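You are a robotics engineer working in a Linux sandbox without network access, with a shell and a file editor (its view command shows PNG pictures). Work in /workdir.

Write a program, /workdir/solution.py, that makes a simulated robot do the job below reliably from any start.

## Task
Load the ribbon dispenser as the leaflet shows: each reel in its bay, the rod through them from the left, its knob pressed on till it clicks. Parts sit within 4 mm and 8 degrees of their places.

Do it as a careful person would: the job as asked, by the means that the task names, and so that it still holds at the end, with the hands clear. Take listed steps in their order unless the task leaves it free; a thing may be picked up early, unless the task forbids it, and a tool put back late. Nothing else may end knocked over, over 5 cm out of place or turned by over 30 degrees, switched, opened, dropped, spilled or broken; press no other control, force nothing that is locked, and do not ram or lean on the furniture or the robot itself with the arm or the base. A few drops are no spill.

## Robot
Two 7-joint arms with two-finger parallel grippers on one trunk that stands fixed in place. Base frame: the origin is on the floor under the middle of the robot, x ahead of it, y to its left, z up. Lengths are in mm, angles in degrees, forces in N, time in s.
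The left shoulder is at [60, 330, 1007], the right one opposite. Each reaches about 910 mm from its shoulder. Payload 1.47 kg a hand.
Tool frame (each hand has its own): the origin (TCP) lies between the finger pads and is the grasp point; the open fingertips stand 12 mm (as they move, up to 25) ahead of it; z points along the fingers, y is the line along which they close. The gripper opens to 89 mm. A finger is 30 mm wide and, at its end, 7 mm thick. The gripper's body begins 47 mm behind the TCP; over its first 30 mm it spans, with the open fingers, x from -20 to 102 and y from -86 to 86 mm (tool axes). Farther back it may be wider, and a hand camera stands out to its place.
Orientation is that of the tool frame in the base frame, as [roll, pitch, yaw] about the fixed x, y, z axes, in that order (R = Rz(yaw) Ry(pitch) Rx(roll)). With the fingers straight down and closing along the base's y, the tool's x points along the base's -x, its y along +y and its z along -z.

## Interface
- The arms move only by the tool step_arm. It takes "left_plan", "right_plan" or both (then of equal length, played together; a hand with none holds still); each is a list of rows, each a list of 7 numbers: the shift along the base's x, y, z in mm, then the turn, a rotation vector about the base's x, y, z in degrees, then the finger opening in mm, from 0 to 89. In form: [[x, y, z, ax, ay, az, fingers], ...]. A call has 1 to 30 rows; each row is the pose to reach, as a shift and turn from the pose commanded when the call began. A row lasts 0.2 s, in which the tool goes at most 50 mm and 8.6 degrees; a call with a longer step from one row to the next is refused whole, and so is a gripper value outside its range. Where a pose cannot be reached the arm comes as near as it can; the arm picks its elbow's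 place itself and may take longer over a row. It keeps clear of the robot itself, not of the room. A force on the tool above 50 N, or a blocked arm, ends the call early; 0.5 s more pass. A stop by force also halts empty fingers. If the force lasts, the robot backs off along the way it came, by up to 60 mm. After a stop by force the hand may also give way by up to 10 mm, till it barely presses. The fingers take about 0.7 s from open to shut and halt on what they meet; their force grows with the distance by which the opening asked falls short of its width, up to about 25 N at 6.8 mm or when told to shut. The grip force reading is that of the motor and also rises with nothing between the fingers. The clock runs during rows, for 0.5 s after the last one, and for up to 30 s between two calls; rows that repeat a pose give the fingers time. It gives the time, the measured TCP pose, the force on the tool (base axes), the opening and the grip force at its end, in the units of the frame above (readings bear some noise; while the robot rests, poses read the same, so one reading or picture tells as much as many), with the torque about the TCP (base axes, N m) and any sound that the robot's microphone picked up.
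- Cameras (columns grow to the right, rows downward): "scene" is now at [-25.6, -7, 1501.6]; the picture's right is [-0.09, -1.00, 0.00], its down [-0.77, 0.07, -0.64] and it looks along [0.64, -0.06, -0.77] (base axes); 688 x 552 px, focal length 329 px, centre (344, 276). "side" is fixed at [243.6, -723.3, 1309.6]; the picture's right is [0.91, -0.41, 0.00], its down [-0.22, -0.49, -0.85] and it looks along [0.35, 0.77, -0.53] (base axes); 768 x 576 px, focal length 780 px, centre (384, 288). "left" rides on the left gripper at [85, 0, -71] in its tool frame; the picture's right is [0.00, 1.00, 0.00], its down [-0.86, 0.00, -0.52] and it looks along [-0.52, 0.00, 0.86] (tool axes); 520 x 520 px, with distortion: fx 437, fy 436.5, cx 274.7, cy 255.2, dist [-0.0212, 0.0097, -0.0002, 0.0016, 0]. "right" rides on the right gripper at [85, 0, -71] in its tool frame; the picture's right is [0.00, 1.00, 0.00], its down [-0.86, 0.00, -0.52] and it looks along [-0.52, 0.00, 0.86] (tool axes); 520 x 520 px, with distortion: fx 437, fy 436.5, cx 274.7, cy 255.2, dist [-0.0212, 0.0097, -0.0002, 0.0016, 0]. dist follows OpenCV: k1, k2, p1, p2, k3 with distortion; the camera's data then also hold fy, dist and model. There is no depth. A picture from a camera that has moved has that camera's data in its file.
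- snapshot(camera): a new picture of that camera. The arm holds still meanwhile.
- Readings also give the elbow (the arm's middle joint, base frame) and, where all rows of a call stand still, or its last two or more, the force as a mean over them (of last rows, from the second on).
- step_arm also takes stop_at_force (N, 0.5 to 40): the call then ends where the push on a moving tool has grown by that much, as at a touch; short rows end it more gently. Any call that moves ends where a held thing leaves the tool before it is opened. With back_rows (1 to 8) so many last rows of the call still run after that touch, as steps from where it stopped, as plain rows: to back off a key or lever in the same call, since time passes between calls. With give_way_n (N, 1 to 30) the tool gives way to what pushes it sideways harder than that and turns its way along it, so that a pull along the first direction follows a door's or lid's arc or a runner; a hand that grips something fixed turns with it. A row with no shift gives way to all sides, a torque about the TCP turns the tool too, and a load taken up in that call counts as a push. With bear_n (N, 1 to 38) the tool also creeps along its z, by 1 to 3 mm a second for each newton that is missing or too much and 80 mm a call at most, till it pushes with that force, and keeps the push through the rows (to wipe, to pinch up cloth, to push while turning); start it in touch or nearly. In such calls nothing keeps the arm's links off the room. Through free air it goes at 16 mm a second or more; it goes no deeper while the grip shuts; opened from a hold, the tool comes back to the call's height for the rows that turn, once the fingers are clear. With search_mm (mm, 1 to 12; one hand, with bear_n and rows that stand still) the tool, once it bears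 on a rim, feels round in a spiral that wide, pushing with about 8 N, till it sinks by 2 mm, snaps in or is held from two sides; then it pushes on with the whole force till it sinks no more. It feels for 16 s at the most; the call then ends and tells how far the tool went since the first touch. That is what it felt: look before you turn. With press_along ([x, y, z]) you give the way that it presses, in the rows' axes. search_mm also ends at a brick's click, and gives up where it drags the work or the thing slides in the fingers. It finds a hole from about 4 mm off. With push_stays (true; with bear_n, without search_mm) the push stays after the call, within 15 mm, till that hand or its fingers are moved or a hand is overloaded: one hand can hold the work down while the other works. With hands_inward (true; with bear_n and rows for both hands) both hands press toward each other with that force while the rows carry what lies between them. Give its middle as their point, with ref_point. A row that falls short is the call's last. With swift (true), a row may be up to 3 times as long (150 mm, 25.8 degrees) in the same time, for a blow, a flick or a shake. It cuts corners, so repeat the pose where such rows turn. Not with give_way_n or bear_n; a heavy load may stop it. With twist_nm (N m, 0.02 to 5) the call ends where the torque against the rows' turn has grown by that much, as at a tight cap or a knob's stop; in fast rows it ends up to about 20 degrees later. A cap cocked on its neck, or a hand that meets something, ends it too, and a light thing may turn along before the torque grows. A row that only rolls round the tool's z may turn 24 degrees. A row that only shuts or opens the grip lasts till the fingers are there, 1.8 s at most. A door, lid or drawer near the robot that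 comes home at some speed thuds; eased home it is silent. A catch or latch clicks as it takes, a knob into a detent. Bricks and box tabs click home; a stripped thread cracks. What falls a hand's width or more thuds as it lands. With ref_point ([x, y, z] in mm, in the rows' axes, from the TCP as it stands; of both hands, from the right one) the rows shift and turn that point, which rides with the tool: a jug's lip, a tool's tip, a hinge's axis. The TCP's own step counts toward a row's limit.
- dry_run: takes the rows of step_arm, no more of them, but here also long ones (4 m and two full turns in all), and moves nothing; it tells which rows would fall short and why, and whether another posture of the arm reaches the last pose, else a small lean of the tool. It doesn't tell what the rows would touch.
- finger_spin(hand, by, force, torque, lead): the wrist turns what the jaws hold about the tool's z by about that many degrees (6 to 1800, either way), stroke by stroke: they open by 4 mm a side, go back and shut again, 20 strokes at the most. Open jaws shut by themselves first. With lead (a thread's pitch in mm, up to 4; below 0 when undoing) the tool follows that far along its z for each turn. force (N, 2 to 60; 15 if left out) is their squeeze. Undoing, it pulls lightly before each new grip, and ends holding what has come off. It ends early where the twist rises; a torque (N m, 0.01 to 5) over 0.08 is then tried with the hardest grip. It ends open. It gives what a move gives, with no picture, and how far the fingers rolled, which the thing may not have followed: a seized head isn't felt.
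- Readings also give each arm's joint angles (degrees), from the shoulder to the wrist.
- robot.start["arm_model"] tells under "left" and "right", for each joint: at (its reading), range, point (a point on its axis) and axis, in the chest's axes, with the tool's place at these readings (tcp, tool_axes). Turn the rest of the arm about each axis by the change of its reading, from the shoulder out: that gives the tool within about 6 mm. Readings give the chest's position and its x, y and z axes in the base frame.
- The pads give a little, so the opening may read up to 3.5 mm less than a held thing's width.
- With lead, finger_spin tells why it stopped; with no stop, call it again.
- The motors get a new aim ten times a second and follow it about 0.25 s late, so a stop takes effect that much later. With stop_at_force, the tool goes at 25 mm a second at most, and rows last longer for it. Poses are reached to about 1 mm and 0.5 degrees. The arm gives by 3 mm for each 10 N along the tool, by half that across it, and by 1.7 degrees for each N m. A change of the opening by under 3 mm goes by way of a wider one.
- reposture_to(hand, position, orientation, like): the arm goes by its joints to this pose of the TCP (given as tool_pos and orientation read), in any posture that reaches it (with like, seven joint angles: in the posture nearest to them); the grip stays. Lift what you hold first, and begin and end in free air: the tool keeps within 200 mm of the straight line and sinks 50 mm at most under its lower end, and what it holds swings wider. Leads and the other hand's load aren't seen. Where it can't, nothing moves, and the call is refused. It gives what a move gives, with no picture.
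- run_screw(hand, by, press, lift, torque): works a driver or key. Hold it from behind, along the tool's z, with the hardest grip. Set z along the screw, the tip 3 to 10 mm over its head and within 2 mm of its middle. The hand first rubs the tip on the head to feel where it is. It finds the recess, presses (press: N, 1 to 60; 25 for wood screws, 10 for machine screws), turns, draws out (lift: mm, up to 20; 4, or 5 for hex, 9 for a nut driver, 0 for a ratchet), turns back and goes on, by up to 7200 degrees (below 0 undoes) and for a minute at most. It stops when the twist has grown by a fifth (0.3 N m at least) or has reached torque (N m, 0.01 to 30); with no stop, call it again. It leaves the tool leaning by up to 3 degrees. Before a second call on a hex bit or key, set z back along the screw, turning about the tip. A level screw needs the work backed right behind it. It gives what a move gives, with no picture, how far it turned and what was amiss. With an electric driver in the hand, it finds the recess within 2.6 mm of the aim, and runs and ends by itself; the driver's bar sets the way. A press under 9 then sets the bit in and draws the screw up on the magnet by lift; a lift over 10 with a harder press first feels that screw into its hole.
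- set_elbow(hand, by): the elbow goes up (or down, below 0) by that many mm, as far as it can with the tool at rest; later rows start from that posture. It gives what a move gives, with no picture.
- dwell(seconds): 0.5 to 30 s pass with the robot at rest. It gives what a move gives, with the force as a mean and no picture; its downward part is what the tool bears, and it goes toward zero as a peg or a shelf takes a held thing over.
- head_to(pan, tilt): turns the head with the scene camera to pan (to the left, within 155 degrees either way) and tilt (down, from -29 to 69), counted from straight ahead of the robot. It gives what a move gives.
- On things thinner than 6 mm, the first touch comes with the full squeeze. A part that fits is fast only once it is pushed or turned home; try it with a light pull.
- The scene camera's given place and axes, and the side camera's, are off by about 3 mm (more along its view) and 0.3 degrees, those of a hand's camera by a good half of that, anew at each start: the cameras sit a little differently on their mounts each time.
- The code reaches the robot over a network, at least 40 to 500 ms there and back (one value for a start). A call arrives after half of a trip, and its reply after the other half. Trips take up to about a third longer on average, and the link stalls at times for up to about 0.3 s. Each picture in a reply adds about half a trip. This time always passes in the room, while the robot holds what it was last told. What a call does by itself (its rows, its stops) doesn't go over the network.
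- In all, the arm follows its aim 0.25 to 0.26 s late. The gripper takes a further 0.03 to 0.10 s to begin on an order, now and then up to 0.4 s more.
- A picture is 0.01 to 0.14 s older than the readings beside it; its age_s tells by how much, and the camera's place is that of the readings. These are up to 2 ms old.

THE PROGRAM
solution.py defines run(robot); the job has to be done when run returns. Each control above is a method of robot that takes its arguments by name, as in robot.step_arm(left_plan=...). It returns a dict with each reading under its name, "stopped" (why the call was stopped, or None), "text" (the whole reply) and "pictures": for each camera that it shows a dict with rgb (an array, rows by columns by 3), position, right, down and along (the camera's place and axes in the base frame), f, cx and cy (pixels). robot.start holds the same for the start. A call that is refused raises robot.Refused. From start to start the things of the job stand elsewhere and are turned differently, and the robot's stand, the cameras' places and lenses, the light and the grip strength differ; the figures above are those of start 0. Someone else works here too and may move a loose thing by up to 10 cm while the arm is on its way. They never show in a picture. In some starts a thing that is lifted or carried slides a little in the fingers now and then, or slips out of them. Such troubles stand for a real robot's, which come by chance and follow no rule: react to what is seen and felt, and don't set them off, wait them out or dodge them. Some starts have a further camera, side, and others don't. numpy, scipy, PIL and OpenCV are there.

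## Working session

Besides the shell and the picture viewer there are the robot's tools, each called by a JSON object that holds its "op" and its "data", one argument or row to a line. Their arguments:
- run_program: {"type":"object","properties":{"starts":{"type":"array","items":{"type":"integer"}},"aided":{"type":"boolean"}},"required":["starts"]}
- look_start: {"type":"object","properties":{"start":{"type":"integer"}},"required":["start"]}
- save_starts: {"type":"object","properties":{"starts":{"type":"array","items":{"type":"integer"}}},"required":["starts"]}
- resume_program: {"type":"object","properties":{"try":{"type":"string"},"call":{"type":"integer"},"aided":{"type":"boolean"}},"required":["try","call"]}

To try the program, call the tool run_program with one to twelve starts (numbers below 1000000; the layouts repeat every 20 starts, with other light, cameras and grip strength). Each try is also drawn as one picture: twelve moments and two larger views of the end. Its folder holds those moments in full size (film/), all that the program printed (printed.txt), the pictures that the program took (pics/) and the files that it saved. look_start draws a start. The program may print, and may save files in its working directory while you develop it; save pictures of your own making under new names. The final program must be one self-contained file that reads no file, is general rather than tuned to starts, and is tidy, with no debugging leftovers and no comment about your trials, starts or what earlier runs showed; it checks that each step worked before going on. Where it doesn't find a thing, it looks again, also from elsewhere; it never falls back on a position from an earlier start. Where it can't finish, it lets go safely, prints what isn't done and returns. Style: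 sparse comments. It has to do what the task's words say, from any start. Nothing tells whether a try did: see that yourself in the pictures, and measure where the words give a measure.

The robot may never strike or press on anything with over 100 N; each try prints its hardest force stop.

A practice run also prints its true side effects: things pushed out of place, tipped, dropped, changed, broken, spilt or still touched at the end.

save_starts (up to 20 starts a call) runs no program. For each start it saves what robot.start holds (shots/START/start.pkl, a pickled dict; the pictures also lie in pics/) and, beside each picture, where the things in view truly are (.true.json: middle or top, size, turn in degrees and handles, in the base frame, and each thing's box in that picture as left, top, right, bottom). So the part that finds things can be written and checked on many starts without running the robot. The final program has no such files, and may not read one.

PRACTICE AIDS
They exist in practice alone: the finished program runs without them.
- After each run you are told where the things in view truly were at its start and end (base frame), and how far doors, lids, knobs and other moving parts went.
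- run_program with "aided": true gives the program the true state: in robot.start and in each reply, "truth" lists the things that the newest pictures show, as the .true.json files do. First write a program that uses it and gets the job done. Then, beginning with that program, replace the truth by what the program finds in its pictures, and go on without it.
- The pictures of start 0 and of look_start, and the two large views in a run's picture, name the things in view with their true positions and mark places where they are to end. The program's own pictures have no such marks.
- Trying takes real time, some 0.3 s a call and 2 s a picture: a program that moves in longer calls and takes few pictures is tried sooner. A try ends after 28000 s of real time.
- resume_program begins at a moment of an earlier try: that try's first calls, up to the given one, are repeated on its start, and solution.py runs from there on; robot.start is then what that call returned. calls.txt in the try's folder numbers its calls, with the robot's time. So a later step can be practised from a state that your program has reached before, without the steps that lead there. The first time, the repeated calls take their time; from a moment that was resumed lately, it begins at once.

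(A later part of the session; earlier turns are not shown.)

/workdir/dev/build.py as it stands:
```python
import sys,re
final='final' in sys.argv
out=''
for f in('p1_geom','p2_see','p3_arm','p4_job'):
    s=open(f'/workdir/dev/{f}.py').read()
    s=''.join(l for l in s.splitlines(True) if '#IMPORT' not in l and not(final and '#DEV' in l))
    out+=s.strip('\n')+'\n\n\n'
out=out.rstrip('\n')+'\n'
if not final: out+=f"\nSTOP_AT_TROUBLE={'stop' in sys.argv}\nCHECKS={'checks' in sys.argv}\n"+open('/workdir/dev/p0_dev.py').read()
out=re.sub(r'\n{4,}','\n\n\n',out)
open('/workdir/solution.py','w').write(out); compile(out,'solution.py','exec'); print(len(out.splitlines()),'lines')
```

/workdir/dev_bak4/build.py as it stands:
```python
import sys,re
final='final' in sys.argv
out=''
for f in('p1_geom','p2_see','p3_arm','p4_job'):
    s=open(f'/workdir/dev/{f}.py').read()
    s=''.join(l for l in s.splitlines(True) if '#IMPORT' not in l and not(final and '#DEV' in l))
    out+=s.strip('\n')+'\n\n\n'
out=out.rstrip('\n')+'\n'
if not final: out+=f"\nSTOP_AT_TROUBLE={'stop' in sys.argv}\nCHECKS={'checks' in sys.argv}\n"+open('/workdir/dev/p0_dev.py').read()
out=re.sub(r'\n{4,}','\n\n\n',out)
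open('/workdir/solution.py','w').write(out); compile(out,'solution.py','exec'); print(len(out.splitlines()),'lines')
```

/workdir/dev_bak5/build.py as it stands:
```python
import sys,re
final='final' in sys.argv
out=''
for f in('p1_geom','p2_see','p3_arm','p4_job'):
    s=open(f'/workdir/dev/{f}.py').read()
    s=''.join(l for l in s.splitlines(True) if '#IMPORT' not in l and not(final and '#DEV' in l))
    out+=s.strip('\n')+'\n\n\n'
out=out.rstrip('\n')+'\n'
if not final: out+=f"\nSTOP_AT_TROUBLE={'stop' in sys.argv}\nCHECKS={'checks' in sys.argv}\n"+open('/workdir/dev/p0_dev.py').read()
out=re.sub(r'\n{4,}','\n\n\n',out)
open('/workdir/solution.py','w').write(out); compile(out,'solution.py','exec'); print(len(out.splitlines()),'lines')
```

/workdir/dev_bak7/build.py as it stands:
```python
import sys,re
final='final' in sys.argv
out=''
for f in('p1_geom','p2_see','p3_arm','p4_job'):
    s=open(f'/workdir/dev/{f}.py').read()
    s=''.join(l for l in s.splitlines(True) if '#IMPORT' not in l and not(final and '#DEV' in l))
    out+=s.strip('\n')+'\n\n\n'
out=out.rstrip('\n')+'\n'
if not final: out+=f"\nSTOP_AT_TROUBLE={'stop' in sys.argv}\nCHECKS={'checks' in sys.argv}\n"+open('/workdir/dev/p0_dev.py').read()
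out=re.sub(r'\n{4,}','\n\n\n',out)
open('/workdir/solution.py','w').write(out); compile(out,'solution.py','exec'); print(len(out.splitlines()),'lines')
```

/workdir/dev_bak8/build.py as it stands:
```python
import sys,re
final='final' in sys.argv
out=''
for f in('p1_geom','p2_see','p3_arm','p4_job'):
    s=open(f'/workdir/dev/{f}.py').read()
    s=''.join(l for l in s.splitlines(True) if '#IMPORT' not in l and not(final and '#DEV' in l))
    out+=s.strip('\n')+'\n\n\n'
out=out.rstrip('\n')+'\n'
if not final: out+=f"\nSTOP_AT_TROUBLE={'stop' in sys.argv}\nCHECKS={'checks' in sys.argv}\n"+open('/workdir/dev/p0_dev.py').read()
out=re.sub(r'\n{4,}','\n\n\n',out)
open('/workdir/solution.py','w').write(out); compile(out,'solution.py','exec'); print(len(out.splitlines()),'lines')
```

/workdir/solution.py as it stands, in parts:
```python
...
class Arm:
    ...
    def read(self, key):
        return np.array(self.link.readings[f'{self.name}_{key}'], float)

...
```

```bash
cd /workdir; sed -n 1090,1621p solution.py
```

```text
            grip = pose.inv() @ body.pose
            kind = (*grip.p.round(), *grip.axis.round(1))
            if kind not in useless and reaches(pose) and suits(pose) and self.fits(body, pose, 2 - body.cramped):
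                if any(reaches(use) and self.fits(body, use, 2) for use in uses(grip)):
                    return pose
                useless.add(kind)
        return None

    def pick(self, arm, body, view, uses):
        """Takes a part that view shows; tells whether there was a grip for it."""
        opening, vacant = body.width + 22, view.vacancy(body)
        cradled = abs(body.pose.axis[2]) < 0.12 and body.pose.p[2] > TABLE + body.perch and body.hold == body.holds[0]

        def suits(pose):
            points = pose @ hand_points(opening)
            return (not any(pose.near(tried, 30, 25) for tried in self.tried)
                    and (body.cramped or cradled and pose.R[2, 2] < -0.92 or vacant(points[points[:, 2] < TABLE + 30])))

        pose = self.plan(arm, body, uses, suits)
        if pose is None:
            return False
        self.park(self.other(arm))
        self.tried.append(pose)
        arm.opening = opening
        self.travel(arm, pose @ Pose(-48 * Z))
        close, before = self.snap(arm), body.pose
        self.follow(body, close, 12)
        fit([body], [close, view], (5, 3, 2))
        if close.match(body) < body.sure:
            self.follow(body, close)
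        pose = Pose(body.pose.p, swing(before.axis, body.pose.axis)) @ (pose + -before.p)
        pose = self.plan(arm, body, uses, functools.partial(pose.near, mm=6, degrees=8)) or pose
        if not self.fits(body, pose, 0.3):
            raise Trouble(f'the {body.name} cannot be gripped as planned')
        arm.move(pose @ Pose(-32 * Z))
        if not arm.feel(pose.p - arm.pose.p, 4, 4) and not arm.pose.near(pose, 3, 3):
            arm.move(pose @ Pose(-48 * Z))
            raise Trouble(f'the fingers met something at the {body.name}')
        arm.settle(pose, 1.0)
        if arm.touches:
            arm.move(arm.pose + 2 * Z)
        arm.take(body, body.width)
        body.local.p[1] = 0
        self.withdraw(arm)
        if not arm.load:
            raise Trouble(f'the {body.name} holds fast')
        self.tried.clear()
        return True

    def threaded(self, body):
        """How far the rod is into the stand, or the knob on the rod's end."""
        mouth, front = (-WALL, TIP) if body is self.rod else (HOME - WALL, 12)
        x, *aside = body.pose.inv() @ self.on_axis(mouth)
        askew = between(body.pose.axis, self.stand.pose.R @ body.place.axis)
        return front - x if size(aside) < 8 and askew < 30 and x > -15 else -np.inf

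    def withdraw(self, arm):
        """Raises the hand, having drawn off a threaded rod or knob; a part that holds fast is let go."""
        part = arm.load
        if part in (self.rod, self.knob) and self.threaded(part) > -4:
            if part is self.rod:
                hole = self.on_axis(-WALL)
                arm.move(Pose(hole, swing(part.pose.axis, self.stand.pose.axis)) @ (arm.aim + -hole))
            if not arm.feel(-(self.threaded(part) + 8) * part.pose.axis, 1.6 if part is self.knob else 4, 1.5):
                arm.relax()
                self.leave_fast(arm)
        low = arm.aim
        rise = self.raised(arm, low).p[2] - low.p[2]
        if arm.load and rise > 1:
            arm.move(low + min(rise, 10) * Z)
            self.link('dwell', seconds=1.5)
            if arm.read('mean force')[2] < -1:
                arm.move(low)
                self.leave_fast(arm)
        if rise > 1:
            arm.move(self.raised(arm, low))

    def leave_fast(self, arm):
        part = arm.load
        arm.release(self.stand if size(self.stand.pose @ part.place.p - part.pose.p) < 12 else None)

    def measure_load(self, arm, view):
        """Finds how the held part sits in the fingers."""
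        body = arm.load
        match = view.match(body) if self.track(body, view, 14) else 0
        if match < 0.55:
            pivot = body.pose.R.T @ arm.pose.R[:, 1]
            rotations = [body.pose.R @ turn(pivot * pitch) for pitch in range(-60, 61, 6)]
            if not view.find_near(body, rotations, max(body.sure, match + 0.03)) and not match:
                raise Trouble(f'the {body.name} does not show in the fingers')

    def check_grip(self, arm, pose):
        if not self.fits(arm.load, pose, 0) or not arm.reaches(pose, 0.2):
            raise Trouble(f'the {arm.load.name} sits badly in the fingers')

    def places(self, body, *arms):
        """Free places that these arms reach and where the part has not lain yet, the roomiest first."""
        space, stretch, places = self.space(CELLS), self.stretch(CELLS, arms), []
        worth = (4 * np.minimum(space, 55) - 3 * np.maximum(stretch - 700, 0) - 0.1 * stretch
                 - 0.08 * size(CELLS - body.pose.p) - 1000 * (space < 15))
        for _ in range(6):
            spot = CELLS[worth.argmax()]
            places += [flat(spot, yaw) for yaw in body.headings]
            worth[size(CELLS - spot) < 30] -= 1000
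        return [place for place in places if not any(place.near(old, 25, 15) for old in body.laid)]

    def lays(self, body, places, give, grip):
        """Tool poses that lay a part on its side, or up to give degrees off that for a more upright hand."""
        R = placing(grip, 0 * X, X).R
        R = turn(unit(np.cross(R[:, 2], -Z)) * min(give, between(R[:, 2], -Z))) @ R
        bottom, fingertips = ((points @ R[2]).min() for points in (grip @ body.shape.corners, hand_points(body.width)))
        if bottom > fingertips + 2 + give / 4:
            return []
        low = Pose(R @ grip.p * (-1, -1, 0) + max(0.5 - bottom, 2.5 - fingertips) * Z, R)
        return [place @ low for place in places if self.space(place @ low @ grip @ body.shape.skin).min() > 8]

    def resorts(self, body, arm):
        """Ways for an arm to put a part down, those first that bring it to the hand that will use it."""
        user = {self.rod: self.left, self.knob: self.right}.get(body, arm)
        hand, own = Pose((body.radius + 18) * Z, tool(0)), self.places(body, arm)
        opened = hand @ hand_points(round(2 * body.radius) + 22)
        handy = [place for place in self.places(body, arm, user)
                 if self.clear(place @ opened, 4, [body]) and user.reaches(place @ hand)]
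        return [functools.partial(self.lays, body, places, give)
                for places, give in ((handy, 0), (handy, 22), (own, 0), (own, 22), (own, 90))]

    def let_go(self, arm, depth):
        """Lowers what the hand holds till it touches down, and leaves it there."""
        if arm.feel(-(depth - 4) * Z):
            arm.feel(-9 * Z, 1.8, 0.6)
        arm.relax()
        arm.release()
        self.withdraw(arm)

    def unload(self, arm):
        """Puts what the hand holds back where it lay, or else on the table."""
        body = arm.load
        if not body:
            return
        if body is not self.stand:
            self.track(body, self.snap(arm), 14)
            poses = [placing(body.local, arm.origin.p, arm.origin.axis)] if arm.origin else []
            for pose in poses + [pose for lays in self.resorts(body, arm) for pose in lays(body.local)]:
                above = self.points(arm, pose + 5 * Z)
                if arm.reaches(pose, 0.5) and self.fits(body, pose, 0) and self.clear(above, 1):
                    self.travel(arm, pose + 15 * Z)
                    body.laid.append(flat((*body.pose.p[:2], TABLE), body.pose.yaw))
                    return self.let_go(arm, 15)
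        self.let_go(arm, self.points(arm, arm.aim)[:, 2].min() - TABLE)

    def stand_place(self, gaps=np.inf):
        """A roomy place for the stand within reach; gaps tells for each cell how far off a stray part would be."""
        room = self.room(CELLS[:, None] + flat((0, 0, 0), -90) @ self.stand.foot).min(1)
        spare = np.minimum(room, gaps - 20)
        worth = (3 * np.minimum(spare, 30) + np.minimum(spare, 70) - 0.2 * size(CELLS - self.stand.pose.p)
                 - 2 * np.maximum(self.stretch(CELLS) - 650, 0) - 1000 * (room < 8))
        return flat(CELLS[worth.argmax()], -90)

    def carry_stand(self, place):
        """Brings the stand to a place; tells whether there was a grip for that."""
        stand, family = self.stand, [self.stand, *self.loaded()]
        goals = place, flat(place.p, stand.pose.yaw + wrap(place.yaw - stand.pose.yaw) / 3)
        for goal, tilt, arm, end in itertools.product(goals, (0, 15, -15), self.nearest(stand.pose.p), (180, 0)):
            grip = Pose(43 * Z, tool(end, tilt))
            if all(arm.reaches(pose @ grip + up * Z, spare) and self.clear(pose @ grip @ hand_points(89), 5, family)
                   for pose in (stand.pose, goal) for up, spare in ((0, 0.8), (75, 0.4))):
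                break
        else:
            return False
        self.park(self.other(arm))
        arm.opening, target = 89, goal @ grip
        self.travel(arm, stand.pose @ grip + 75 * Z)
        self.follow(stand, self.snap(arm))
        arm.move(stand.pose @ grip + 35 * Z)
        if not arm.feel(-35 * Z, 5, 4):
            raise Trouble('the fingers met something at the stand')
        arm.settle(stand.pose @ grip, 1.0)
        arm.take(stand, 60)
        way = arm.path(arm.aim, target)
        lift = 8 if min(self.room(pose @ stand.local @ stand.foot).min() for pose in way) > 10 else 75
        if all(self.clear(self.points(arm, pose + lift * Z), 3) for pose in way):
            arm.move(arm.aim + lift * Z, target + lift * Z, target + 8 * Z)
        else:
            self.travel(arm, target + 8 * Z)
        self.let_go(arm, 8)
        stand.drop()
        return True

    def make_room(self, body, needed):
        """Moves the stand away from a part that lies on the table too close beside it."""
        points = body.pose @ body.shape.skin
        gap = self.off_stand(points).min()
        if gap < needed and (body.pose @ body.shape.corners)[:, 2].min() < TABLE + 7:
            gaps = self.off_stand(points + (self.stand.pose.p - CELLS)[:, None]).min(1)
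            place = self.stand_place(gaps)
            if gaps[size(CELLS - place.p).argmin()] > gap + 10 and self.carry_stand(place):
                raise Trouble(f'the {body.name} lay too close to the stand')

    def grasp(self, body, arms, uses):
        """Takes a part for one of its uses or, failing that, in a way that lets it be laid down better."""
        view = self.examine(body, arms[0])
        origin, resorts = body.pose, {arm: self.resorts(body, arm) for arm in self.nearest(body.pose.p)}
        direct = [(arm, body.holds[0], uses) for arm in arms]
        good, poor = ([(arm, hold, resorts[arm][n]) for n in kinds for hold in body.holds for arm in resorts]
                      for kinds in ((0, 1), (2, 3, 4)))
        likely = sorted(direct + good, key=lambda way: len(self.tried) > 1 and way[1] == body.holds[0])
        for ways, body.cramped in itertools.product((likely, poor), (False, True)):
            for arm, body.hold, way in ways:
                if self.pick(arm, body, view, way):
                    arm.origin = origin if way is uses and abs(origin.axis[2]) < 0.12 else None
                    return
        self.tried.clear()
        self.make_room(body, 45)
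        body.local = None
        raise Trouble(f'no hand can grip the {body.name}')

    def fetch(self, body, arms, uses):
        """Has one of arms hold a part for one of its uses, if need be by way of the table; gives both."""
        for _ in range(4):
            self.grasp(body, arms, uses)
            arm = body.carrier
            direct = arm in arms and body.hold == body.holds[0]
            for margin, (n, pose) in itertools.product((1.9, 0.3), enumerate(uses(body.local) if direct else [])):
                if arm.reaches(pose, 0.5) and self.fits(body, pose, margin):
                    return arm, n
            self.unload(arm)
        raise Trouble(f'the {body.name} cannot be turned the right way')

    def examine(self, body, hand):
        """Finds a part and those beside it."""
        self.survey()
        arm, view = self.locate(body, hand)
        for part in (*self.reels, self.knob):
            if part is not body and not part.carrier and not self.search(part, view, body.pose.p):
                if part.local and view.shows(part.pose.p[None], part)[0]:
                    part.local = None
        self.make_room(body, 5)
        if body is self.knob:
            self.sight_knob(arm, view)
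        return view

    def sight_knob(self, arm, view):
        """Looks at the knob's ends in turn, till one shows well enough to tell which it is."""
        knob = self.knob
        for flip in (0, 180, 0):
            pose = knob.pose
            close = self.look(arm, pose.p, pose.yaw + flip + 180 * (arm.sense * pose.axis[1] >= 0), 190, 48)
            if self.search(knob, close, pose.p):
                if size(pose.p - knob.pose.p) > 14:
                    raise Trouble('the knob is not where it was')
                fit([knob], [view, close])
                self.face_knob(close)
                if abs(knob.pose.axis @ close.pose.R[:, 2]) > 0.4 and close.shows(close.face(knob, 4), knob).all():
                    return

    def face_knob(self, view):
        """Tells the knob's two ends apart; gives whether they were the other way round."""
        knob = self.knob
        wrong = (view.hole(knob) > 0) != (knob.pose.axis @ (view.pose.p - knob.pose.p) > 0)
        if wrong:
            knob.pose = knob.pose @ flat((0, 0, 0), 180)
        return wrong


class Job(Workplace):
    def prepare(self):
        for arm in self.arms:
            arm.fingers(89)
            arm.straighten()
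        for pan, tilt in ((0, 52), (-12, 46), (12, 58)):
            self.link('head_to', pan=pan, tilt=tilt)
            self.survey()
            spots = self.overview.spots(self.stand, self.middle, 350, 2) + [self.middle]
            if any(self.overview.find_leaflet(self.leaflet, spot + 150 * X) for spot in spots):
                balance(self.leaflet, [self.overview])
                self.survey()
                spots = self.overview.spots(self.stand, self.leaflet.pose.p, 350, 1)
                if spots:
                    self.stand.pose = flat((*spots[0][:2], TABLE), -90)
                    return
        raise Trouble('the stand and its leaflet were not found')

    def handy(self):
        return abs(wrap(self.stand.pose.yaw + 90)) < 20 and self.stretch(self.stand.pose.p) < 715

    def set_stand(self):
        """Brings the stand where both hands reach it, with its left end to the left."""
        stand = self.stand
        near = self.nearest(stand.pose.p)[0]
        self.calibrate(near)
        self.survey()
        if not self.handy() or self.room(stand.pose @ stand.foot).min() < 15:
            if not self.carry_stand(self.stand_place()):
                raise Trouble('no hand can carry the stand')
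            if not self.other(near).camera.rough:
                self.verify()
        self.calibrate(self.other(near))
        if not self.handy():
            raise Trouble('the stand is not in its working place')

    def refit(self, arm):
        """Measures the held part and the stand in one new picture."""
        view = self.snap(arm)
        self.measure_load(arm, view)
        self.follow(self.stand, view)
        return view

    def load_reel(self, reel):
        stand, outward = self.stand, reel.place.p[0] / 33

        def seats(grip):
            return [placing(grip, stand.pose @ reel.place.p + Z, side * np.sign(grip.axis[0]) * stand.pose.axis)
                    for side in (-1, 1)]

        def seat():
            self.refit(arm)
            self.check_grip(arm, seats(reel.local)[side] + 5 * Z)
            return seats(reel.local)[side]

        def enters(aside):
            pose, along = seat(), stand.pose.axis
            for height, depth in ((21, 3), (18, 3.5)):
                arm.settle(pose + height * Z + (aside + 0.6 * outward) * along, 0.9, along)
                if not arm.feel(-depth * Z, 3, 0.5):
                    arm.move(arm.pose + 4 * Z)
                    return False
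            return True

        arm, side = self.fetch(reel, self.arms[::-1], seats)
        self.travel(arm, seats(reel.local)[side] + 62 * Z)
        arm.settle(seat() + 50 * Z + -2.2 * outward * stand.pose.axis, 1.0)
        if not arm.feel(-27 * Z, 3, 3):
            raise Trouble(f'the {reel.name} met something over its bay')
        if not any(map(enters, (0, 0.9, -0.9, 0, 1.8, -1.8))):
            raise Trouble(f'the {reel.name} does not go into its bay')
        if arm.feel(-10 * Z, 4, 1.5):
            arm.feel(-6 * Z, 2.5, 0.6)
        arm.release(stand)
        arm.move(arm.aim + 75 * Z)
        self.verify(arm)

    def seated(self, part, view):
        part.local = part.place
        seen = self.track(part, view)
        askew = between(part.local.axis, part.place.axis)
        home = seen and size(part.local.p - part.place.p) < 3.5 and askew < 6
        if home:
            # Its seat fixes a part's axis better than one picture does.
            part.local = Pose(part.local.p, part.place.R)
        return home

    def verify(self, hand=None):
        """Finds the stand anew and checks what it holds; a part that is amiss in three views counts as loose."""
        doubtful = self.loaded()[-1:] if self.rod in self.loaded() else self.loaded()
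        if self.rod.local and not self.rod.carrier and self.threaded(self.rod) > 0:
            # A rod that hangs halfway in levers the reels up till it is drawn out.
            doubtful = []
        for side in range(3):
            view = self.locate(self.stand, hand, side)[1]
            doubtful = [part for part in doubtful if not self.seated(part, view)]
            if not doubtful:
                return
        for part in doubtful:
            part.ride(None)
        raise Trouble('not in place: ' + ', '.join(part.name for part in doubtful))

    def entered(self, grip, depth, droop=0.0):
        """The tool pose that has the rod so far into the stand, with its head level with the holes."""
        return placing(grip, self.on_axis(depth - WALL - TIP), self.stand.pose.R @ turn(droop * Y) @ X)

    def sight_rod(self):
        """Brings the rod before the left wall, and measures it there from above and from the side."""
        stand, rod, arm = self.stand, self.rod, self.left
        self.travel(arm, self.entered(rod.local, -18) + 20 * Z, alone=False)
        self.measure_load(arm, self.snap(arm))
        self.check_grip(arm, self.entered(rod.local, HOME - 2))
        sweep = [self.entered(rod.local, depth) + up * Z for depth in (-18, 60, HOME) for up in (0, 25)]
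        self.follow(stand, self.look(self.right, self.on_axis(-70, 45), stand.pose.yaw + 145, 310, 38, sweep))
        self.travel(arm, self.entered(rod.local, -18), alone=False)
        own, view = self.snap(arm), self.snap(self.right)
        self.measure_load(arm, own)
        self.follow(stand, view)
        droops = [Pose(rod.pose.p, turn(pitch * arm.pose.R[:, 1]) @ rod.pose.R) for pitch in range(-6, 7, 2)]
        self.likeliest(rod, droops, [own, view])
        if min(own.match(rod), view.match(rod)) < rod.sure:
            raise Trouble('the views of the rod disagree')

    def push_rod(self, droop):
        """Pushes the rod into each wall and reel in turn; tells whether it got home."""
        stand, rod, arm = self.stand, self.rod, self.left
        arm.settle(self.entered(rod.local, -6, droop), 0.5)
        for depth in (8, 19, 42, 80, 107, HOME):
            arm.feel((depth - self.threaded(rod)) * stand.pose.axis, 9, 2.5)
            view = self.snap(self.right)
            self.likeliest(stand, [stand.pose + pushed * stand.pose.axis for pushed in (0, 5, 10)], [view])
            self.follow(stand, view)
            if self.threaded(rod) < depth - 4:
                return False
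            arm.settle(self.entered(rod.local, self.threaded(rod), droop), 0.8)
            if depth == 80:
                # Loose for a moment, the rod lines itself up with the holes.
                arm.fingers(rod.width + 10)
                arm.fingers(0)
        return True

    def thread_rod(self):
        rod, arm = self.rod, self.left
        self.fetch(rod, [arm], lambda grip: [self.entered(grip, HOME + 2)] if grip.axis[0] > 0 else [])
        for droop in (0.5, 1.3, -0.3, 2.0, -1.0):
            self.sight_rod()
            if self.push_rod(droop):
                break
            self.withdraw(arm)
            if not arm.load:
                raise Trouble('the rod is stuck')
        else:
            raise Trouble('the rod does not go through')
        arm.release(self.stand)
        self.withdraw(arm)
        if not self.seated(rod, self.snap(self.right)):
            self.verify(self.right)

    def back_rod(self):
        """Sets the left hand's shut fingertips against the rod's head."""
        arm, along = self.left, self.stand.pose.axis
        stop = Pose(R=turn(self.stand.pose.R @ (-30 * Y)) @ tool(self.stand.pose.yaw + 90))
        finger = (0, 7 * np.sign(stop.R[:, 1] @ along), fingertip(0))
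        stop.p = self.on_axis(-WALL - 2 * SHOULDER - 9) - stop.R @ finger
        arm.fingers(0)
        self.travel(arm, stop, alone=False)
        arm.settle(stop, 1.0)
        arm.feel(9.5 * along, 2.5, 1)

    def press_knob(self):
        stand, knob, arm = self.stand, self.knob, self.right

        def off_wall(grip, gap):
            return placing(grip, self.on_axis(WALL + 12 + gap, knob.place.p[2]), -stand.pose.axis)

        def lookout():
            """The pose before the wall, tipped back as far as the camera needs to see past the reels."""
            pose = off_wall(knob.local, 30)
            centre, low = pose @ knob.local.p, max(0, between(pose.axis, Z) - 90)
            return Pose(centre, turn(low * pose.R[:, 1])) @ (pose + -centre)

        def slides(aside):
            arm.move(lookout())
            self.refit(arm)
            before = off_wall(knob.local, 21) + stand.pose.R @ aside
            arm.settle(before, 0.5)
            if arm.feel(-11 * stand.pose.axis, 4, 1):
                return True
            arm.move(before)
            return False

        self.fetch(knob, [arm], lambda grip: [off_wall(grip, -2)] if grip.axis[0] > 0 else [])
        self.travel(arm, lookout() + 15 * Z)
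        if self.face_knob(self.refit(arm)):
            raise Trouble('the knob is held the wrong way round')
        self.check_grip(arm, off_wall(knob.local, 1))
        self.travel(arm, lookout())
        self.back_rod()
        along, self.link.clicked = stand.pose.axis, False
        if not any(slides(1.6 * aside) for aside in (0 * Z, -Z, Z, -Y, Y)):
            raise Trouble('the knob does not slide onto the rod')
        for _ in range(14):
            if self.link.clicked or size(arm.read('ft_force')) > 22:
                break
            arm.feel(-2 * along, 20, 0.7)
        arm.relax()
        self.left.move(self.left.aim + -12 * along)
        for hand in self.arms:
            self.withdraw(hand)
        if knob.carrier is not stand:
            raise Trouble('the knob is not fast')
        self.verify(arm)

    def draw_out(self, arm):
        if arm.load is self.stand:
            self.unload(arm)
            self.stand.drop()
        self.withdraw(arm)

    def recover(self):
        """Draws the hands out, empties them and looks at the stand again."""
        for arm in self.arms:
            with contextlib.suppress(Trouble):
                arm.relax()
        for step, arm in itertools.product((self.draw_out, self.untwist, self.unload), self.arms):
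            step(arm)
        if self.stand.local:
            self.verify()

    def remaining(self):
        """The steps that are still to do, in their order."""
        steps = [('finding the stand', self.prepare, self.stand.local),
                 ('setting the stand', self.set_stand, not any(arm.camera.rough for arm in self.arms) and self.handy())]
        steps += [(f'loading the {reel.name}', functools.partial(self.load_reel, reel), reel in self.loaded())
                  for reel in self.reels]
        steps += [('threading the rod', self.thread_rod, self.rod in self.loaded()),
                  ('pressing the knob on', self.press_knob, self.knob in self.loaded())]
        return [(name, step) for name, step, done in steps if not done and not steps[-1][2]]

    def work(self):
        failures, shaken = collections.Counter(), False
        while shaken or self.remaining():
            name, step = (self.remaining() + [('checking', None)])[0]
            try:
                (self.recover if shaken else step)()
                shaken = False
            except FAULTS as trouble:
                print(f'While {name}: {trouble}.')
                failures[name], self.setbacks, shaken = failures[name] + 1, self.setbacks + 1, True
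                if failures[name] > 9 or self.misses > 2:
                    raise

    def leave(self):
        """Empties and parks the hands, as far as that can be done."""
        for step, arm in itertools.product((self.draw_out, self.park), self.arms):
            with contextlib.suppress(*FAULTS):
                step(arm)


def run(robot):
    job = Job(robot)
    try:
        job.work()
        print('The dispenser is loaded.')
    except FAULTS as trouble:
        undone = ', '.join(name for name, _ in job.remaining()) or 'the last check'
        print(f'Stopped, since {trouble}. Not done: {undone}.')
    job.leave()
```

```bash
cd /workdir; awk 'length>120{print FILENAME": "FNR": "length}' solution.py; python -m pyflakes solution.py 2>&1 | head; python - <<'E'
import ast,collections,re
src=open('solution.py').read()
t=ast.parse(src)
names=[n.name for n in ast.walk(t) if isinstance(n,(ast.FunctionDef,ast.ClassDef))]
for n in set(names):
    if len(re.findall(r'\b'+n+r'\b',src))<2: print('unused',n)
E
mkdir -p dev_bak9; cp dev/p*.py dev/build.py dev_bak9/; cp solution.py dev_bak9/final_v4.py; md5sum solution.py
```

```text
python3.13: No module named pyflakes
unused __call__
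unused __add__
unused __matmul__
unused run
a81dbcebafde8c849de46b2266a952e9  solution.py
```

{"op": "run_program", "data": {
  "starts": [6000,6001,6002,6003,6004,6005,6006,6007,6008,6009]
}}

```text
start 6000: the program ran to its end; ended at 641 s after 324 calls; force stops 0; side effects: none; picture: runs/039_start6000/film.png
truly, at the start (base frame, mm): ribbon dispenser stand middle [578.0, -90.0, 774.0], turned -67.0 degrees; satin ribbon reel middle [588.0, -284.0, 777.0], turned -146.0 degrees; satin ribbon reel middle [531.0, -323.0, 777.0], turned -146.0 degrees; satin ribbon reel middle [635.0, -252.0, 777.0], turned -146.0 degrees; dispenser rod middle [549.0, 133.0, 766.0], turned -70.0 degrees; rod knob middle [592.0, 78.0, 764.0], turned 75.0 degrees; spool cradle middle [578.0, -291.0, 752.0], turned 34.0 degrees; rod rest middle [575.0, 123.0, 753.0], turned -103.0 degrees; letter peg middle [475.0, 380.0, 767.0], turned -90.0 degrees; letter peg middle [420.0, 380.0, 767.0], turned -90.0 degrees; leaflet middle [794.0, -145.0, 873.0], turned -90.0 degrees; letter peg middle [530.0, 380.0, 767.0], turned -90.0 degrees; letter rack middle [475.0, 380.0, 750.0], turned -90.0 degrees
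truly, at the end (base frame, mm): ribbon dispenser stand middle [554.0, -90.0, 774.0], turned -90.0 degrees; satin ribbon reel middle [553.0, -55.0, 789.0], turned -180.0 degrees; satin ribbon reel middle [554.0, -86.0, 789.0], turned -180.0 degrees; satin ribbon reel middle [554.0, -120.0, 789.0], turned -180.0 degrees; dispenser rod middle [554.0, -86.0, 791.0], turned -180.0 degrees; rod knob middle [554.0, -157.0, 791.0], turned -180.0 degrees; letter peg middle [420.0, 380.0, 767.0], turned -90.0 degrees; letter peg middle [475.0, 380.0, 767.0], turned -90.0 degrees; letter rack middle [475.0, 380.0, 750.0], turned -90.0 degrees; letter peg middle [530.0, 380.0, 767.0], turned -90.0 degrees; peg holder middle [475.0, 565.0, 758.0], turned -90.0 degrees; stamp handle middle [575.0, 565.0, 790.0], turned -90.0 degrees; handle rest middle [575.0, 565.0, 749.0], turned -90.0 degrees; spool cradle middle [578.0, -292.0, 752.0], turned 34.0 degrees; letter peg middle [420.0, 750.0, 767.0], turned -90.0 degrees; letter peg middle [475.0, 750.0, 767.0], turned -90.0 degrees
While loading the pink reel: the pink reel slipped out of the fingers.
The dispenser is loaded.

start 6001: the program ran to its end; ended at 647 s after 310 calls; force stops 0; side effects: none; picture: runs/039_start6001/film.png
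truly, at the start (base frame, mm): ribbon dispenser stand middle [538.0, 12.0, 774.0], turned 77.0 degrees; satin ribbon reel middle [536.0, -290.0, 777.0], turned -169.0 degrees; satin ribbon reel middle [468.0, -303.0, 777.0], turned -169.0 degrees; satin ribbon reel middle [591.0, -279.0, 777.0], turned -169.0 degrees; dispenser rod middle [476.0, 249.0, 766.0], turned -60.0 degrees; rod knob middle [528.0, 202.0, 764.0], turned 85.0 degrees; rod rest middle [504.0, 244.0, 753.0], turned -93.0 degrees; letter peg middle [425.0, 480.0, 767.0], turned -90.0 degrees; letter peg middle [370.0, 480.0, 767.0], turned -90.0 degrees; leaflet middle [734.0, 25.0, 873.0], turned -87.0 degrees; letter peg middle [480.0, 480.0, 767.0], turned -90.0 degrees; letter rack middle [425.0, 480.0, 750.0], turned -90.0 degrees
truly, at the end (base frame, mm): ribbon dispenser stand middle [534.0, -84.0, 774.0], turned -90.0 degrees; satin ribbon reel middle [534.0, -50.0, 789.0], turned 0.0 degrees; satin ribbon reel middle [534.0, -80.0, 789.0], turned 0.0 degrees; satin ribbon reel middle [534.0, -115.0, 789.0], turned 0.0 degrees; dispenser rod middle [534.0, -81.0, 791.0], turned 0.0 degrees; rod knob middle [534.0, -152.0, 791.0], turned 1.0 degrees; letter peg middle [370.0, 480.0, 767.0], turned -90.0 degrees; letter peg middle [425.0, 480.0, 767.0], turned -90.0 degrees; letter rack middle [425.0, 480.0, 750.0], turned -90.0 degrees; letter peg middle [480.0, 480.0, 767.0], turned -90.0 degrees; spool cradle middle [524.0, -292.0, 752.0], turned 11.0 degrees; peg holder middle [425.0, 665.0, 758.0], turned -90.0 degrees; rod rest middle [503.0, 244.0, 753.0], turned -93.0 degrees; stamp handle middle [525.0, 665.0, 790.0], turned -90.0 degrees; handle rest middle [525.0, 665.0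, 749.0], turned -90.0 degrees
While setting the stand: the views of the stand disagree.
While setting the stand: the stand is not where it was.
The dispenser is loaded.

start 6002: the program ran to its end; ended at 875 s after 371 calls; force stops 0; side effects: none; picture: runs/039_start6002/film.png
truly, at the start (base frame, mm): ribbon dispenser stand middle [617.0, 5.0, 774.0], turned -74.0 degrees; satin ribbon reel middle [596.0, -267.0, 777.0], turned 157.0 degrees; satin ribbon reel middle [533.0, -239.0, 777.0], turned 157.0 degrees; satin ribbon reel middle [648.0, -289.0, 777.0], turned 157.0 degrees; dispenser rod middle [555.0, 209.0, 766.0], turned -67.0 degrees; rod knob middle [600.0, 156.0, 764.0], turned 78.0 degrees; rod rest middle [582.0, 201.0, 753.0], turned -100.0 degrees; letter peg middle [420.0, 480.0, 767.0], turned -90.0 degrees; letter peg middle [475.0, 480.0, 767.0], turned -90.0 degrees; letter peg middle [530.0, 480.0, 767.0], turned -90.0 degrees; letter rack middle [475.0, 480.0, 750.0], turned -90.0 degrees; spool cradle middle [585.0, -262.0, 752.0], turned -23.0 degrees
truly, at the end (base frame, mm): ribbon dispenser stand middle [617.0, 4.0, 774.0], turned -75.0 degrees; satin ribbon reel middle [608.0, 37.0, 789.0], turned -164.0 degrees; satin ribbon reel middle [616.0, 8.0, 789.0], turned -165.0 degrees; satin ribbon reel middle [625.0, -26.0, 789.0], turned 15.0 degrees; dispenser rod middle [616.0, 7.0, 791.0], turned -165.0 degrees; rod knob middle [635.0, -61.0, 791.0], turned -165.0 degrees; letter peg middle [420.0, 480.0, 767.0], turned -90.0 degrees; letter peg middle [475.0, 480.0, 767.0], turned -90.0 degrees; letter rack middle [475.0, 480.0, 750.0], turned -90.0 degrees; letter peg middle [530.0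, 480.0, 767.0], turned -90.0 degrees; peg holder middle [475.0, 665.0, 758.0], turned -90.0 degrees; spool cradle middle [585.0, -262.0, 752.0], turned -23.0 degrees; stamp handle middle [575.0, 665.0, 790.0], turned -90.0 degrees; handle rest middle [575.0, 665.0, 749.0], turned -90.0 degrees; rod rest middle [582.0, 201.0, 753.0], turned -100.0 degrees
While setting the stand: the views of the stand disagree.
While setting the stand: the views of the stand disagree.
While loading the pink reel: the pink reel slipped out of the fingers.
The dispenser is loaded.

start 6003: the program ran to its end; ended at 613 s after 307 calls; force stops 0; side effects: none; picture: runs/039_start6003/film.png
truly, at the start (base frame, mm): ribbon dispenser stand middle [702.0, 37.0, 774.0], turned 73.0 degrees; satin ribbon reel middle [679.0, -148.0, 777.0], turned -180.0 degrees; satin ribbon reel middle [610.0, -148.0, 777.0], turned -180.0 degrees; satin ribbon reel middle [736.0, -148.0, 777.0], turned -180.0 degrees; dispenser rod middle [667.0, 273.0, 766.0], turned -35.0 degrees; rod knob middle [734.0, 252.0, 764.0], turned 110.0 degrees; letter peg middle [520.0, 530.0, 767.0], turned -90.0 degrees; rod rest middle [694.0, 281.0, 753.0], turned -68.0 degrees; letter peg middle [575.0, 530.0, 767.0], turned -90.0 degrees; letter rack middle [575.0, 530.0, 750.0], turned -90.0 degrees; letter peg middle [630.0, 530.0, 767.0], turned -90.0 degrees
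truly, at the end (base frame, mm): ribbon dispenser stand middle [635.0, 1.0, 774.0], turned -90.0 degrees; satin ribbon reel middle [635.0, 35.0, 789.0], turned 0.0 degrees; satin ribbon reel middle [635.0, 5.0, 789.0], turned 0.0 degrees; satin ribbon reel middle [635.0, -30.0, 789.0], turned 0.0 degrees; dispenser rod middle [635.0, 5.0, 791.0], turned 0.0 degrees; rod knob middle [634.0, -66.0, 791.0], turned 180.0 degrees; letter peg middle [520.0, 530.0, 767.0], turned -90.0 degrees; letter peg middle [575.0, 530.0, 767.0], turned -90.0 degrees; letter rack middle [575.0, 530.0, 750.0], turned -90.0 degrees; letter peg middle [630.0, 530.0, 767.0], turned -90.0 degrees
The dispenser is loaded.

start 6004: the program ran to its end; ended at 1020 s after 464 calls; force stops 0; side effects: none; picture: runs/039_start6004/film.png
truly, at the start (base frame, mm): ribbon dispenser stand middle [637.0, -80.0, 774.0], turned -31.0 degrees; satin ribbon reel middle [632.0, -266.0, 777.0], turned 176.0 degrees; satin ribbon reel middle [563.0, -261.0, 777.0], turned 176.0 degrees; satin ribbon reel middle [689.0, -269.0, 777.0], turned 176.0 degrees; dispenser rod middle [622.0, 261.0, 766.0], turned -67.0 degrees; rod knob middle [668.0, 208.0, 764.0], turned 77.0 degrees; rod rest middle [649.0, 253.0, 753.0], turned -100.0 degrees; spool cradle middle [620.0, -265.0, 752.0], turned -4.0 degrees; letter peg middle [470.0, 480.0, 767.0], turned -90.0 degrees; letter peg middle [525.0, 480.0, 767.0], turned -90.0 degrees; letter rack middle [525.0, 480.0, 750.0], turned -90.0 degrees; letter peg middle [580.0, 480.0, 767.0], turned -90.0 degrees
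truly, at the end (base frame, mm): ribbon dispenser stand middle [591.0, -49.0, 774.0], turned -90.0 degrees; satin ribbon reel middle [591.0, -15.0, 789.0], turned 0.0 degrees; satin ribbon reel middle [591.0, -45.0, 789.0], turned 0.0 degrees; satin ribbon reel middle [591.0, -79.0, 789.0], turned 0.0 degrees; dispenser rod middle [591.0, -45.0, 791.0], turned 0.0 degrees; rod knob middle [591.0, -116.0, 791.0], turned 0.0 degrees; letter peg middle [470.0, 480.0, 767.0], turned -90.0 degrees; letter peg middle [525.0, 480.0, 767.0], turned -90.0 degrees; letter rack middle [525.0, 480.0, 750.0], turned -90.0 degrees; letter peg middle [580.0, 480.0, 767.0], turned -90.0 degrees; peg holder middle [525.0, 665.0, 758.0], turned -90.0 degrees; spool cradle middle [620.0, -265.0, 752.0], turned -4.0 degrees; stamp handle middle [625.0, 665.0, 790.0], turned -90.0 degrees
While threading the rod: the rod slipped out of the fingers.
While threading the rod: the rod lay too close to the stand.
While threading the rod: the rod slipped out of the fingers.
While pressing the knob on: the knob slipped out of the fingers.
The dispenser is loaded.

start 6005: the program ran to its end; ended at 539 s after 280 calls; force stops 0; side effects: none; picture: runs/039_start6005/film.png
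truly, at the start (base frame, mm): ribbon dispenser stand middle [628.0, -166.0, 774.0], turned -122.0 degrees; satin ribbon reel middle [652.0, -305.0, 777.0], turned -180.0 degrees; satin ribbon reel middle [583.0, -305.0, 777.0], turned -180.0 degrees; satin ribbon reel middle [709.0, -305.0, 777.0], turned -180.0 degrees; dispenser rod middle [593.0, 96.0, 766.0], turned -46.0 degrees; rod knob middle [655.0, 63.0, 764.0], turned 99.0 degrees; rod rest middle [621.0, 98.0, 753.0], turned -78.0 degrees
truly, at the end (base frame, mm): ribbon dispenser stand middle [606.0, -97.0, 774.0], turned -91.0 degrees; satin ribbon reel middle [606.0, -63.0, 789.0], turned -1.0 degrees; satin ribbon reel middle [606.0, -93.0, 789.0], turned -1.0 degrees; satin ribbon reel middle [605.0, -128.0, 789.0], turned -1.0 degrees; dispenser rod middle [606.0, -94.0, 791.0], turned -1.0 degrees; rod knob middle [605.0, -165.0, 791.0], turned 1.0 degrees; letter peg middle [470.0, 430.0, 767.0], turned -90.0 degrees; letter peg middle [525.0, 430.0, 767.0], turned -90.0 degrees; letter rack middle [525.0, 430.0, 750.0], turned -90.0 degrees; letter peg middle [580.0, 430.0, 767.0], turned -90.0 degrees; peg holder middle [525.0, 615.0, 758.0], turned -90.0 degrees; stamp handle middle [625.0, 615.0, 790.0], turned -90.0 degrees; spool cradle middle [640.0, -304.0, 752.0], turned 0.0 degrees; handle rest middle [625.0, 615.0, 749.0], turned -90.0 degrees
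While setting the stand: the stand slipped out of the fingers.
The dispenser is loaded.

start 6006: the program ran to its end; ended at 764 s after 336 calls; force stops 0; side effects: none; picture: runs/039_start6006/film.png
truly, at the start (base frame, mm): ribbon dispenser stand middle [639.0, -53.0, 774.0], turned 54.0 degrees; satin ribbon reel middle [636.0, -211.0, 777.0], turned -169.0 degrees; satin ribbon reel middle [569.0, -224.0, 777.0], turned -169.0 degrees; satin ribbon reel middle [692.0, -199.0, 777.0], turned -169.0 degrees; dispenser rod middle [601.0, 211.0, 766.0], turned -73.0 degrees; rod knob middle [641.0, 153.0, 764.0], turned 72.0 degrees; spool cradle middle [625.0, -213.0, 752.0], turned 11.0 degrees; leaflet middle [844.0, -95.0, 873.0], turned -90.0 degrees; letter peg middle [470.0, 430.0, 767.0], turned -90.0 degrees; rod rest middle [627.0, 200.0, 753.0], turned -106.0 degrees
truly, at the end (base frame, mm): ribbon dispenser stand middle [603.0, -25.0, 774.0], turned -90.0 degrees; satin ribbon reel middle [603.0, 8.0, 789.0], turned -179.0 degrees; satin ribbon reel middle [603.0, -22.0, 789.0], turned -180.0 degrees; satin ribbon reel middle [603.0, -57.0, 789.0], turned -180.0 degrees; dispenser rod middle [603.0, -22.0, 791.0], turned -180.0 degrees; rod knob middle [603.0, -94.0, 791.0], turned -180.0 degrees; letter peg middle [470.0, 430.0, 767.0], turned -90.0 degrees; letter peg middle [525.0, 430.0, 767.0], turned -90.0 degrees; letter rack middle [525.0, 430.0, 750.0], turned -90.0 degrees; letter peg middle [580.0, 430.0, 767.0], turned -90.0 degrees; peg holder middle [525.0, 615.0, 758.0], turned -90.0 degrees; stamp handle middle [625.0, 615.0, 790.0], turned -90.0 degrees; handle rest middle [625.0, 615.0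, 749.0], turned -90.0 degrees; spool cradle middle [625.0, -212.0, 752.0], turned 11.0 degrees
While pressing the knob on: the knob is not where it was.
The dispenser is loaded.

start 6007: the program ran to its end; ended at 625 s after 297 calls; force stops 0; side effects: none; picture: runs/039_start6007/film.png
truly, at the start (base frame, mm): ribbon dispenser stand middle [550.0, -21.0, 774.0], turned -172.0 degrees; satin ribbon reel middle [550.0, -319.0, 777.0], turned -179.0 degrees; satin ribbon reel middle [481.0, -321.0, 777.0], turned -179.0 degrees; satin ribbon reel middle [607.0, -318.0, 777.0], turned -179.0 degrees; dispenser rod middle [488.0, 196.0, 766.0], turned -73.0 degrees; rod knob middle [528.0, 138.0, 764.0], turned 71.0 degrees; spool cradle middle [538.0, -320.0, 752.0], turned 1.0 degrees; rod rest middle [514.0, 184.0, 753.0], turned -106.0 degrees; leaflet middle [744.0, -95.0, 873.0], turned -90.0 degrees; letter peg middle [370.0, 430.0, 767.0], turned -90.0 degrees; letter peg middle [425.0, 430.0, 767.0], turned -90.0 degrees; letter peg middle [480.0, 430.0, 767.0], turned -90.0 degrees; letter rack middle [425.0, 430.0, 750.0], turned -90.0 degrees
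truly, at the end (base frame, mm): ribbon dispenser stand middle [539.0, -50.0, 774.0], turned -90.0 degrees; satin ribbon reel middle [539.0, -16.0, 789.0], turned 0.0 degrees; satin ribbon reel middle [539.0, -47.0, 789.0], turned 0.0 degrees; satin ribbon reel middle [539.0, -81.0, 789.0], turned 0.0 degrees; dispenser rod middle [540.0, -47.0, 791.0], turned 0.0 degrees; rod knob middle [539.0, -118.0, 791.0], turned 180.0 degrees; letter peg middle [370.0, 430.0, 767.0], turned -90.0 degrees; letter peg middle [425.0, 430.0, 767.0], turned -90.0 degrees; letter rack middle [425.0, 430.0, 750.0], turned -90.0 degrees; letter peg middle [480.0, 430.0, 767.0], turned -90.0 degrees; peg holder middle [425.0, 615.0, 758.0], turned -90.0 degrees; stamp handle middle [525.0, 615.0, 790.0], turned -90.0 degrees; spool cradle middle [538.0, -320.0, 752.0], turned 1.0 degrees; handle rest middle [525.0, 615.0, 749.0], turned -90.0 degrees; rod rest middle [514.0, 184.0, 753.0], turned -106.0 degrees
The dispenser is loaded.

start 6008: the program ran to its end; ended at 667 s after 317 calls; force stops 0; side effects: none; picture: runs/039_start6008/film.png
truly, at the start (base frame, mm): ribbon dispenser stand middle [612.0, -65.0, 774.0], turned 166.0 degrees; satin ribbon reel middle [697.0, -242.0, 777.0], turned 174.0 degrees; satin ribbon reel middle [628.0, -235.0, 777.0], turned 174.0 degrees; satin ribbon reel middle [753.0, -248.0, 777.0], turned 174.0 degrees; dispenser rod middle [602.0, 211.0, 766.0], turned -70.0 degrees; rod knob middle [645.0, 156.0, 764.0], turned 75.0 degrees; rod rest middle [628.0, 202.0, 753.0], turned -102.0 degrees; leaflet middle [819.0, 31.0, 873.0], turned -90.0 degrees
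truly, at the end (base frame, mm): ribbon dispenser stand middle [610.0, -15.0, 774.0], turned -90.0 degrees; satin ribbon reel middle [610.0, 18.0, 789.0], turned 0.0 degrees; satin ribbon reel middle [610.0, -12.0, 789.0], turned 0.0 degrees; satin ribbon reel middle [610.0, -47.0, 789.0], turned 0.0 degrees; dispenser rod middle [610.0, -12.0, 791.0], turned 0.0 degrees; rod knob middle [611.0, -84.0, 791.0], turned 0.0 degrees; letter peg middle [470.0, 480.0, 767.0], turned -90.0 degrees; letter peg middle [525.0, 480.0, 767.0], turned -90.0 degrees; letter rack middle [525.0, 480.0, 750.0], turned -90.0 degrees; letter peg middle [580.0, 480.0, 767.0], turned -90.0 degrees; peg holder middle [525.0, 665.0, 758.0], turned -90.0 degrees; stamp handle middle [625.0, 665.0, 790.0], turned -90.0 degrees
The dispenser is loaded.

start 6009: the program ran to its end; ended at 1216 s after 437 calls; force stops 0; side effects: none; picture: runs/039_start6009/film.png
truly, at the start (base frame, mm): ribbon dispenser stand middle [596.0, -70.0, 774.0], turned -5.0 degrees; satin ribbon reel middle [600.0, -243.0, 777.0], turned -176.0 degrees; satin ribbon reel middle [531.0, -248.0, 777.0], turned -176.0 degrees; satin ribbon reel middle [657.0, -239.0, 777.0], turned -176.0 degrees; dispenser rod middle [577.0, 221.0, 766.0], turned -55.0 degrees; rod knob middle [633.0, 178.0, 764.0], turned 89.0 degrees; spool cradle middle [588.0, -244.0, 752.0], turned 4.0 degrees; rod rest middle [606.0, 218.0, 753.0], turned -88.0 degrees; leaflet middle [794.0, -45.0, 873.0], turned -90.0 degrees
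truly, at the end (base frame, mm): ribbon dispenser stand middle [584.0, -11.0, 774.0], turned -90.0 degrees; satin ribbon reel middle [584.0, 23.0, 789.0], turned -3.0 degrees; satin ribbon reel middle [584.0, -8.0, 789.0], turned -1.0 degrees; satin ribbon reel middle [583.0, -42.0, 789.0], turned 180.0 degrees; dispenser rod middle [584.0, -8.0, 791.0], turned 180.0 degrees; rod knob middle [685.0, 54.0, 751.0], turned -34.0 degrees; letter peg middle [420.0, 480.0, 767.0], turned -90.0 degrees; letter peg middle [475.0, 480.0, 767.0], turned -90.0 degrees; letter rack middle [475.0, 480.0, 750.0], turned -90.0 degrees; letter peg middle [530.0, 480.0, 767.0], turned -90.0 degrees; peg holder middle [475.0, 665.0, 758.0], turned -90.0 degrees; stamp handle middle [575.0, 665.0, 790.0], turned -90.0 degrees; spool cradle middle [588.0, -244.0, 752.0], turned 4.0 degrees; handle rest middle [575.0, 665.0, 749.0], turned -90.0 degrees; rod rest middle [605.0, 218.0, 753.0], turned -88.0 degrees
While setting the stand: the stand is not where it was.
While pressing the knob on: the knob slipped out of the fingers.
While pressing the knob on: no hand can grip the knob.
While pressing the knob on: no hand can grip the knob.
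While pressing the knob on: no hand can grip the knob.
While pressing the knob on: no hand can grip the knob.
While pressing the knob on: no hand can grip the knob.
While pressing the knob on: no hand can grip the knob.
While pressing the knob on: no hand can grip the knob.
While pressing the knob on: no hand can grip the knob.
While pressing the knob on: no hand can grip the knob.
Stopped, since no hand can grip the knob. Not done: pressing the knob on.
```

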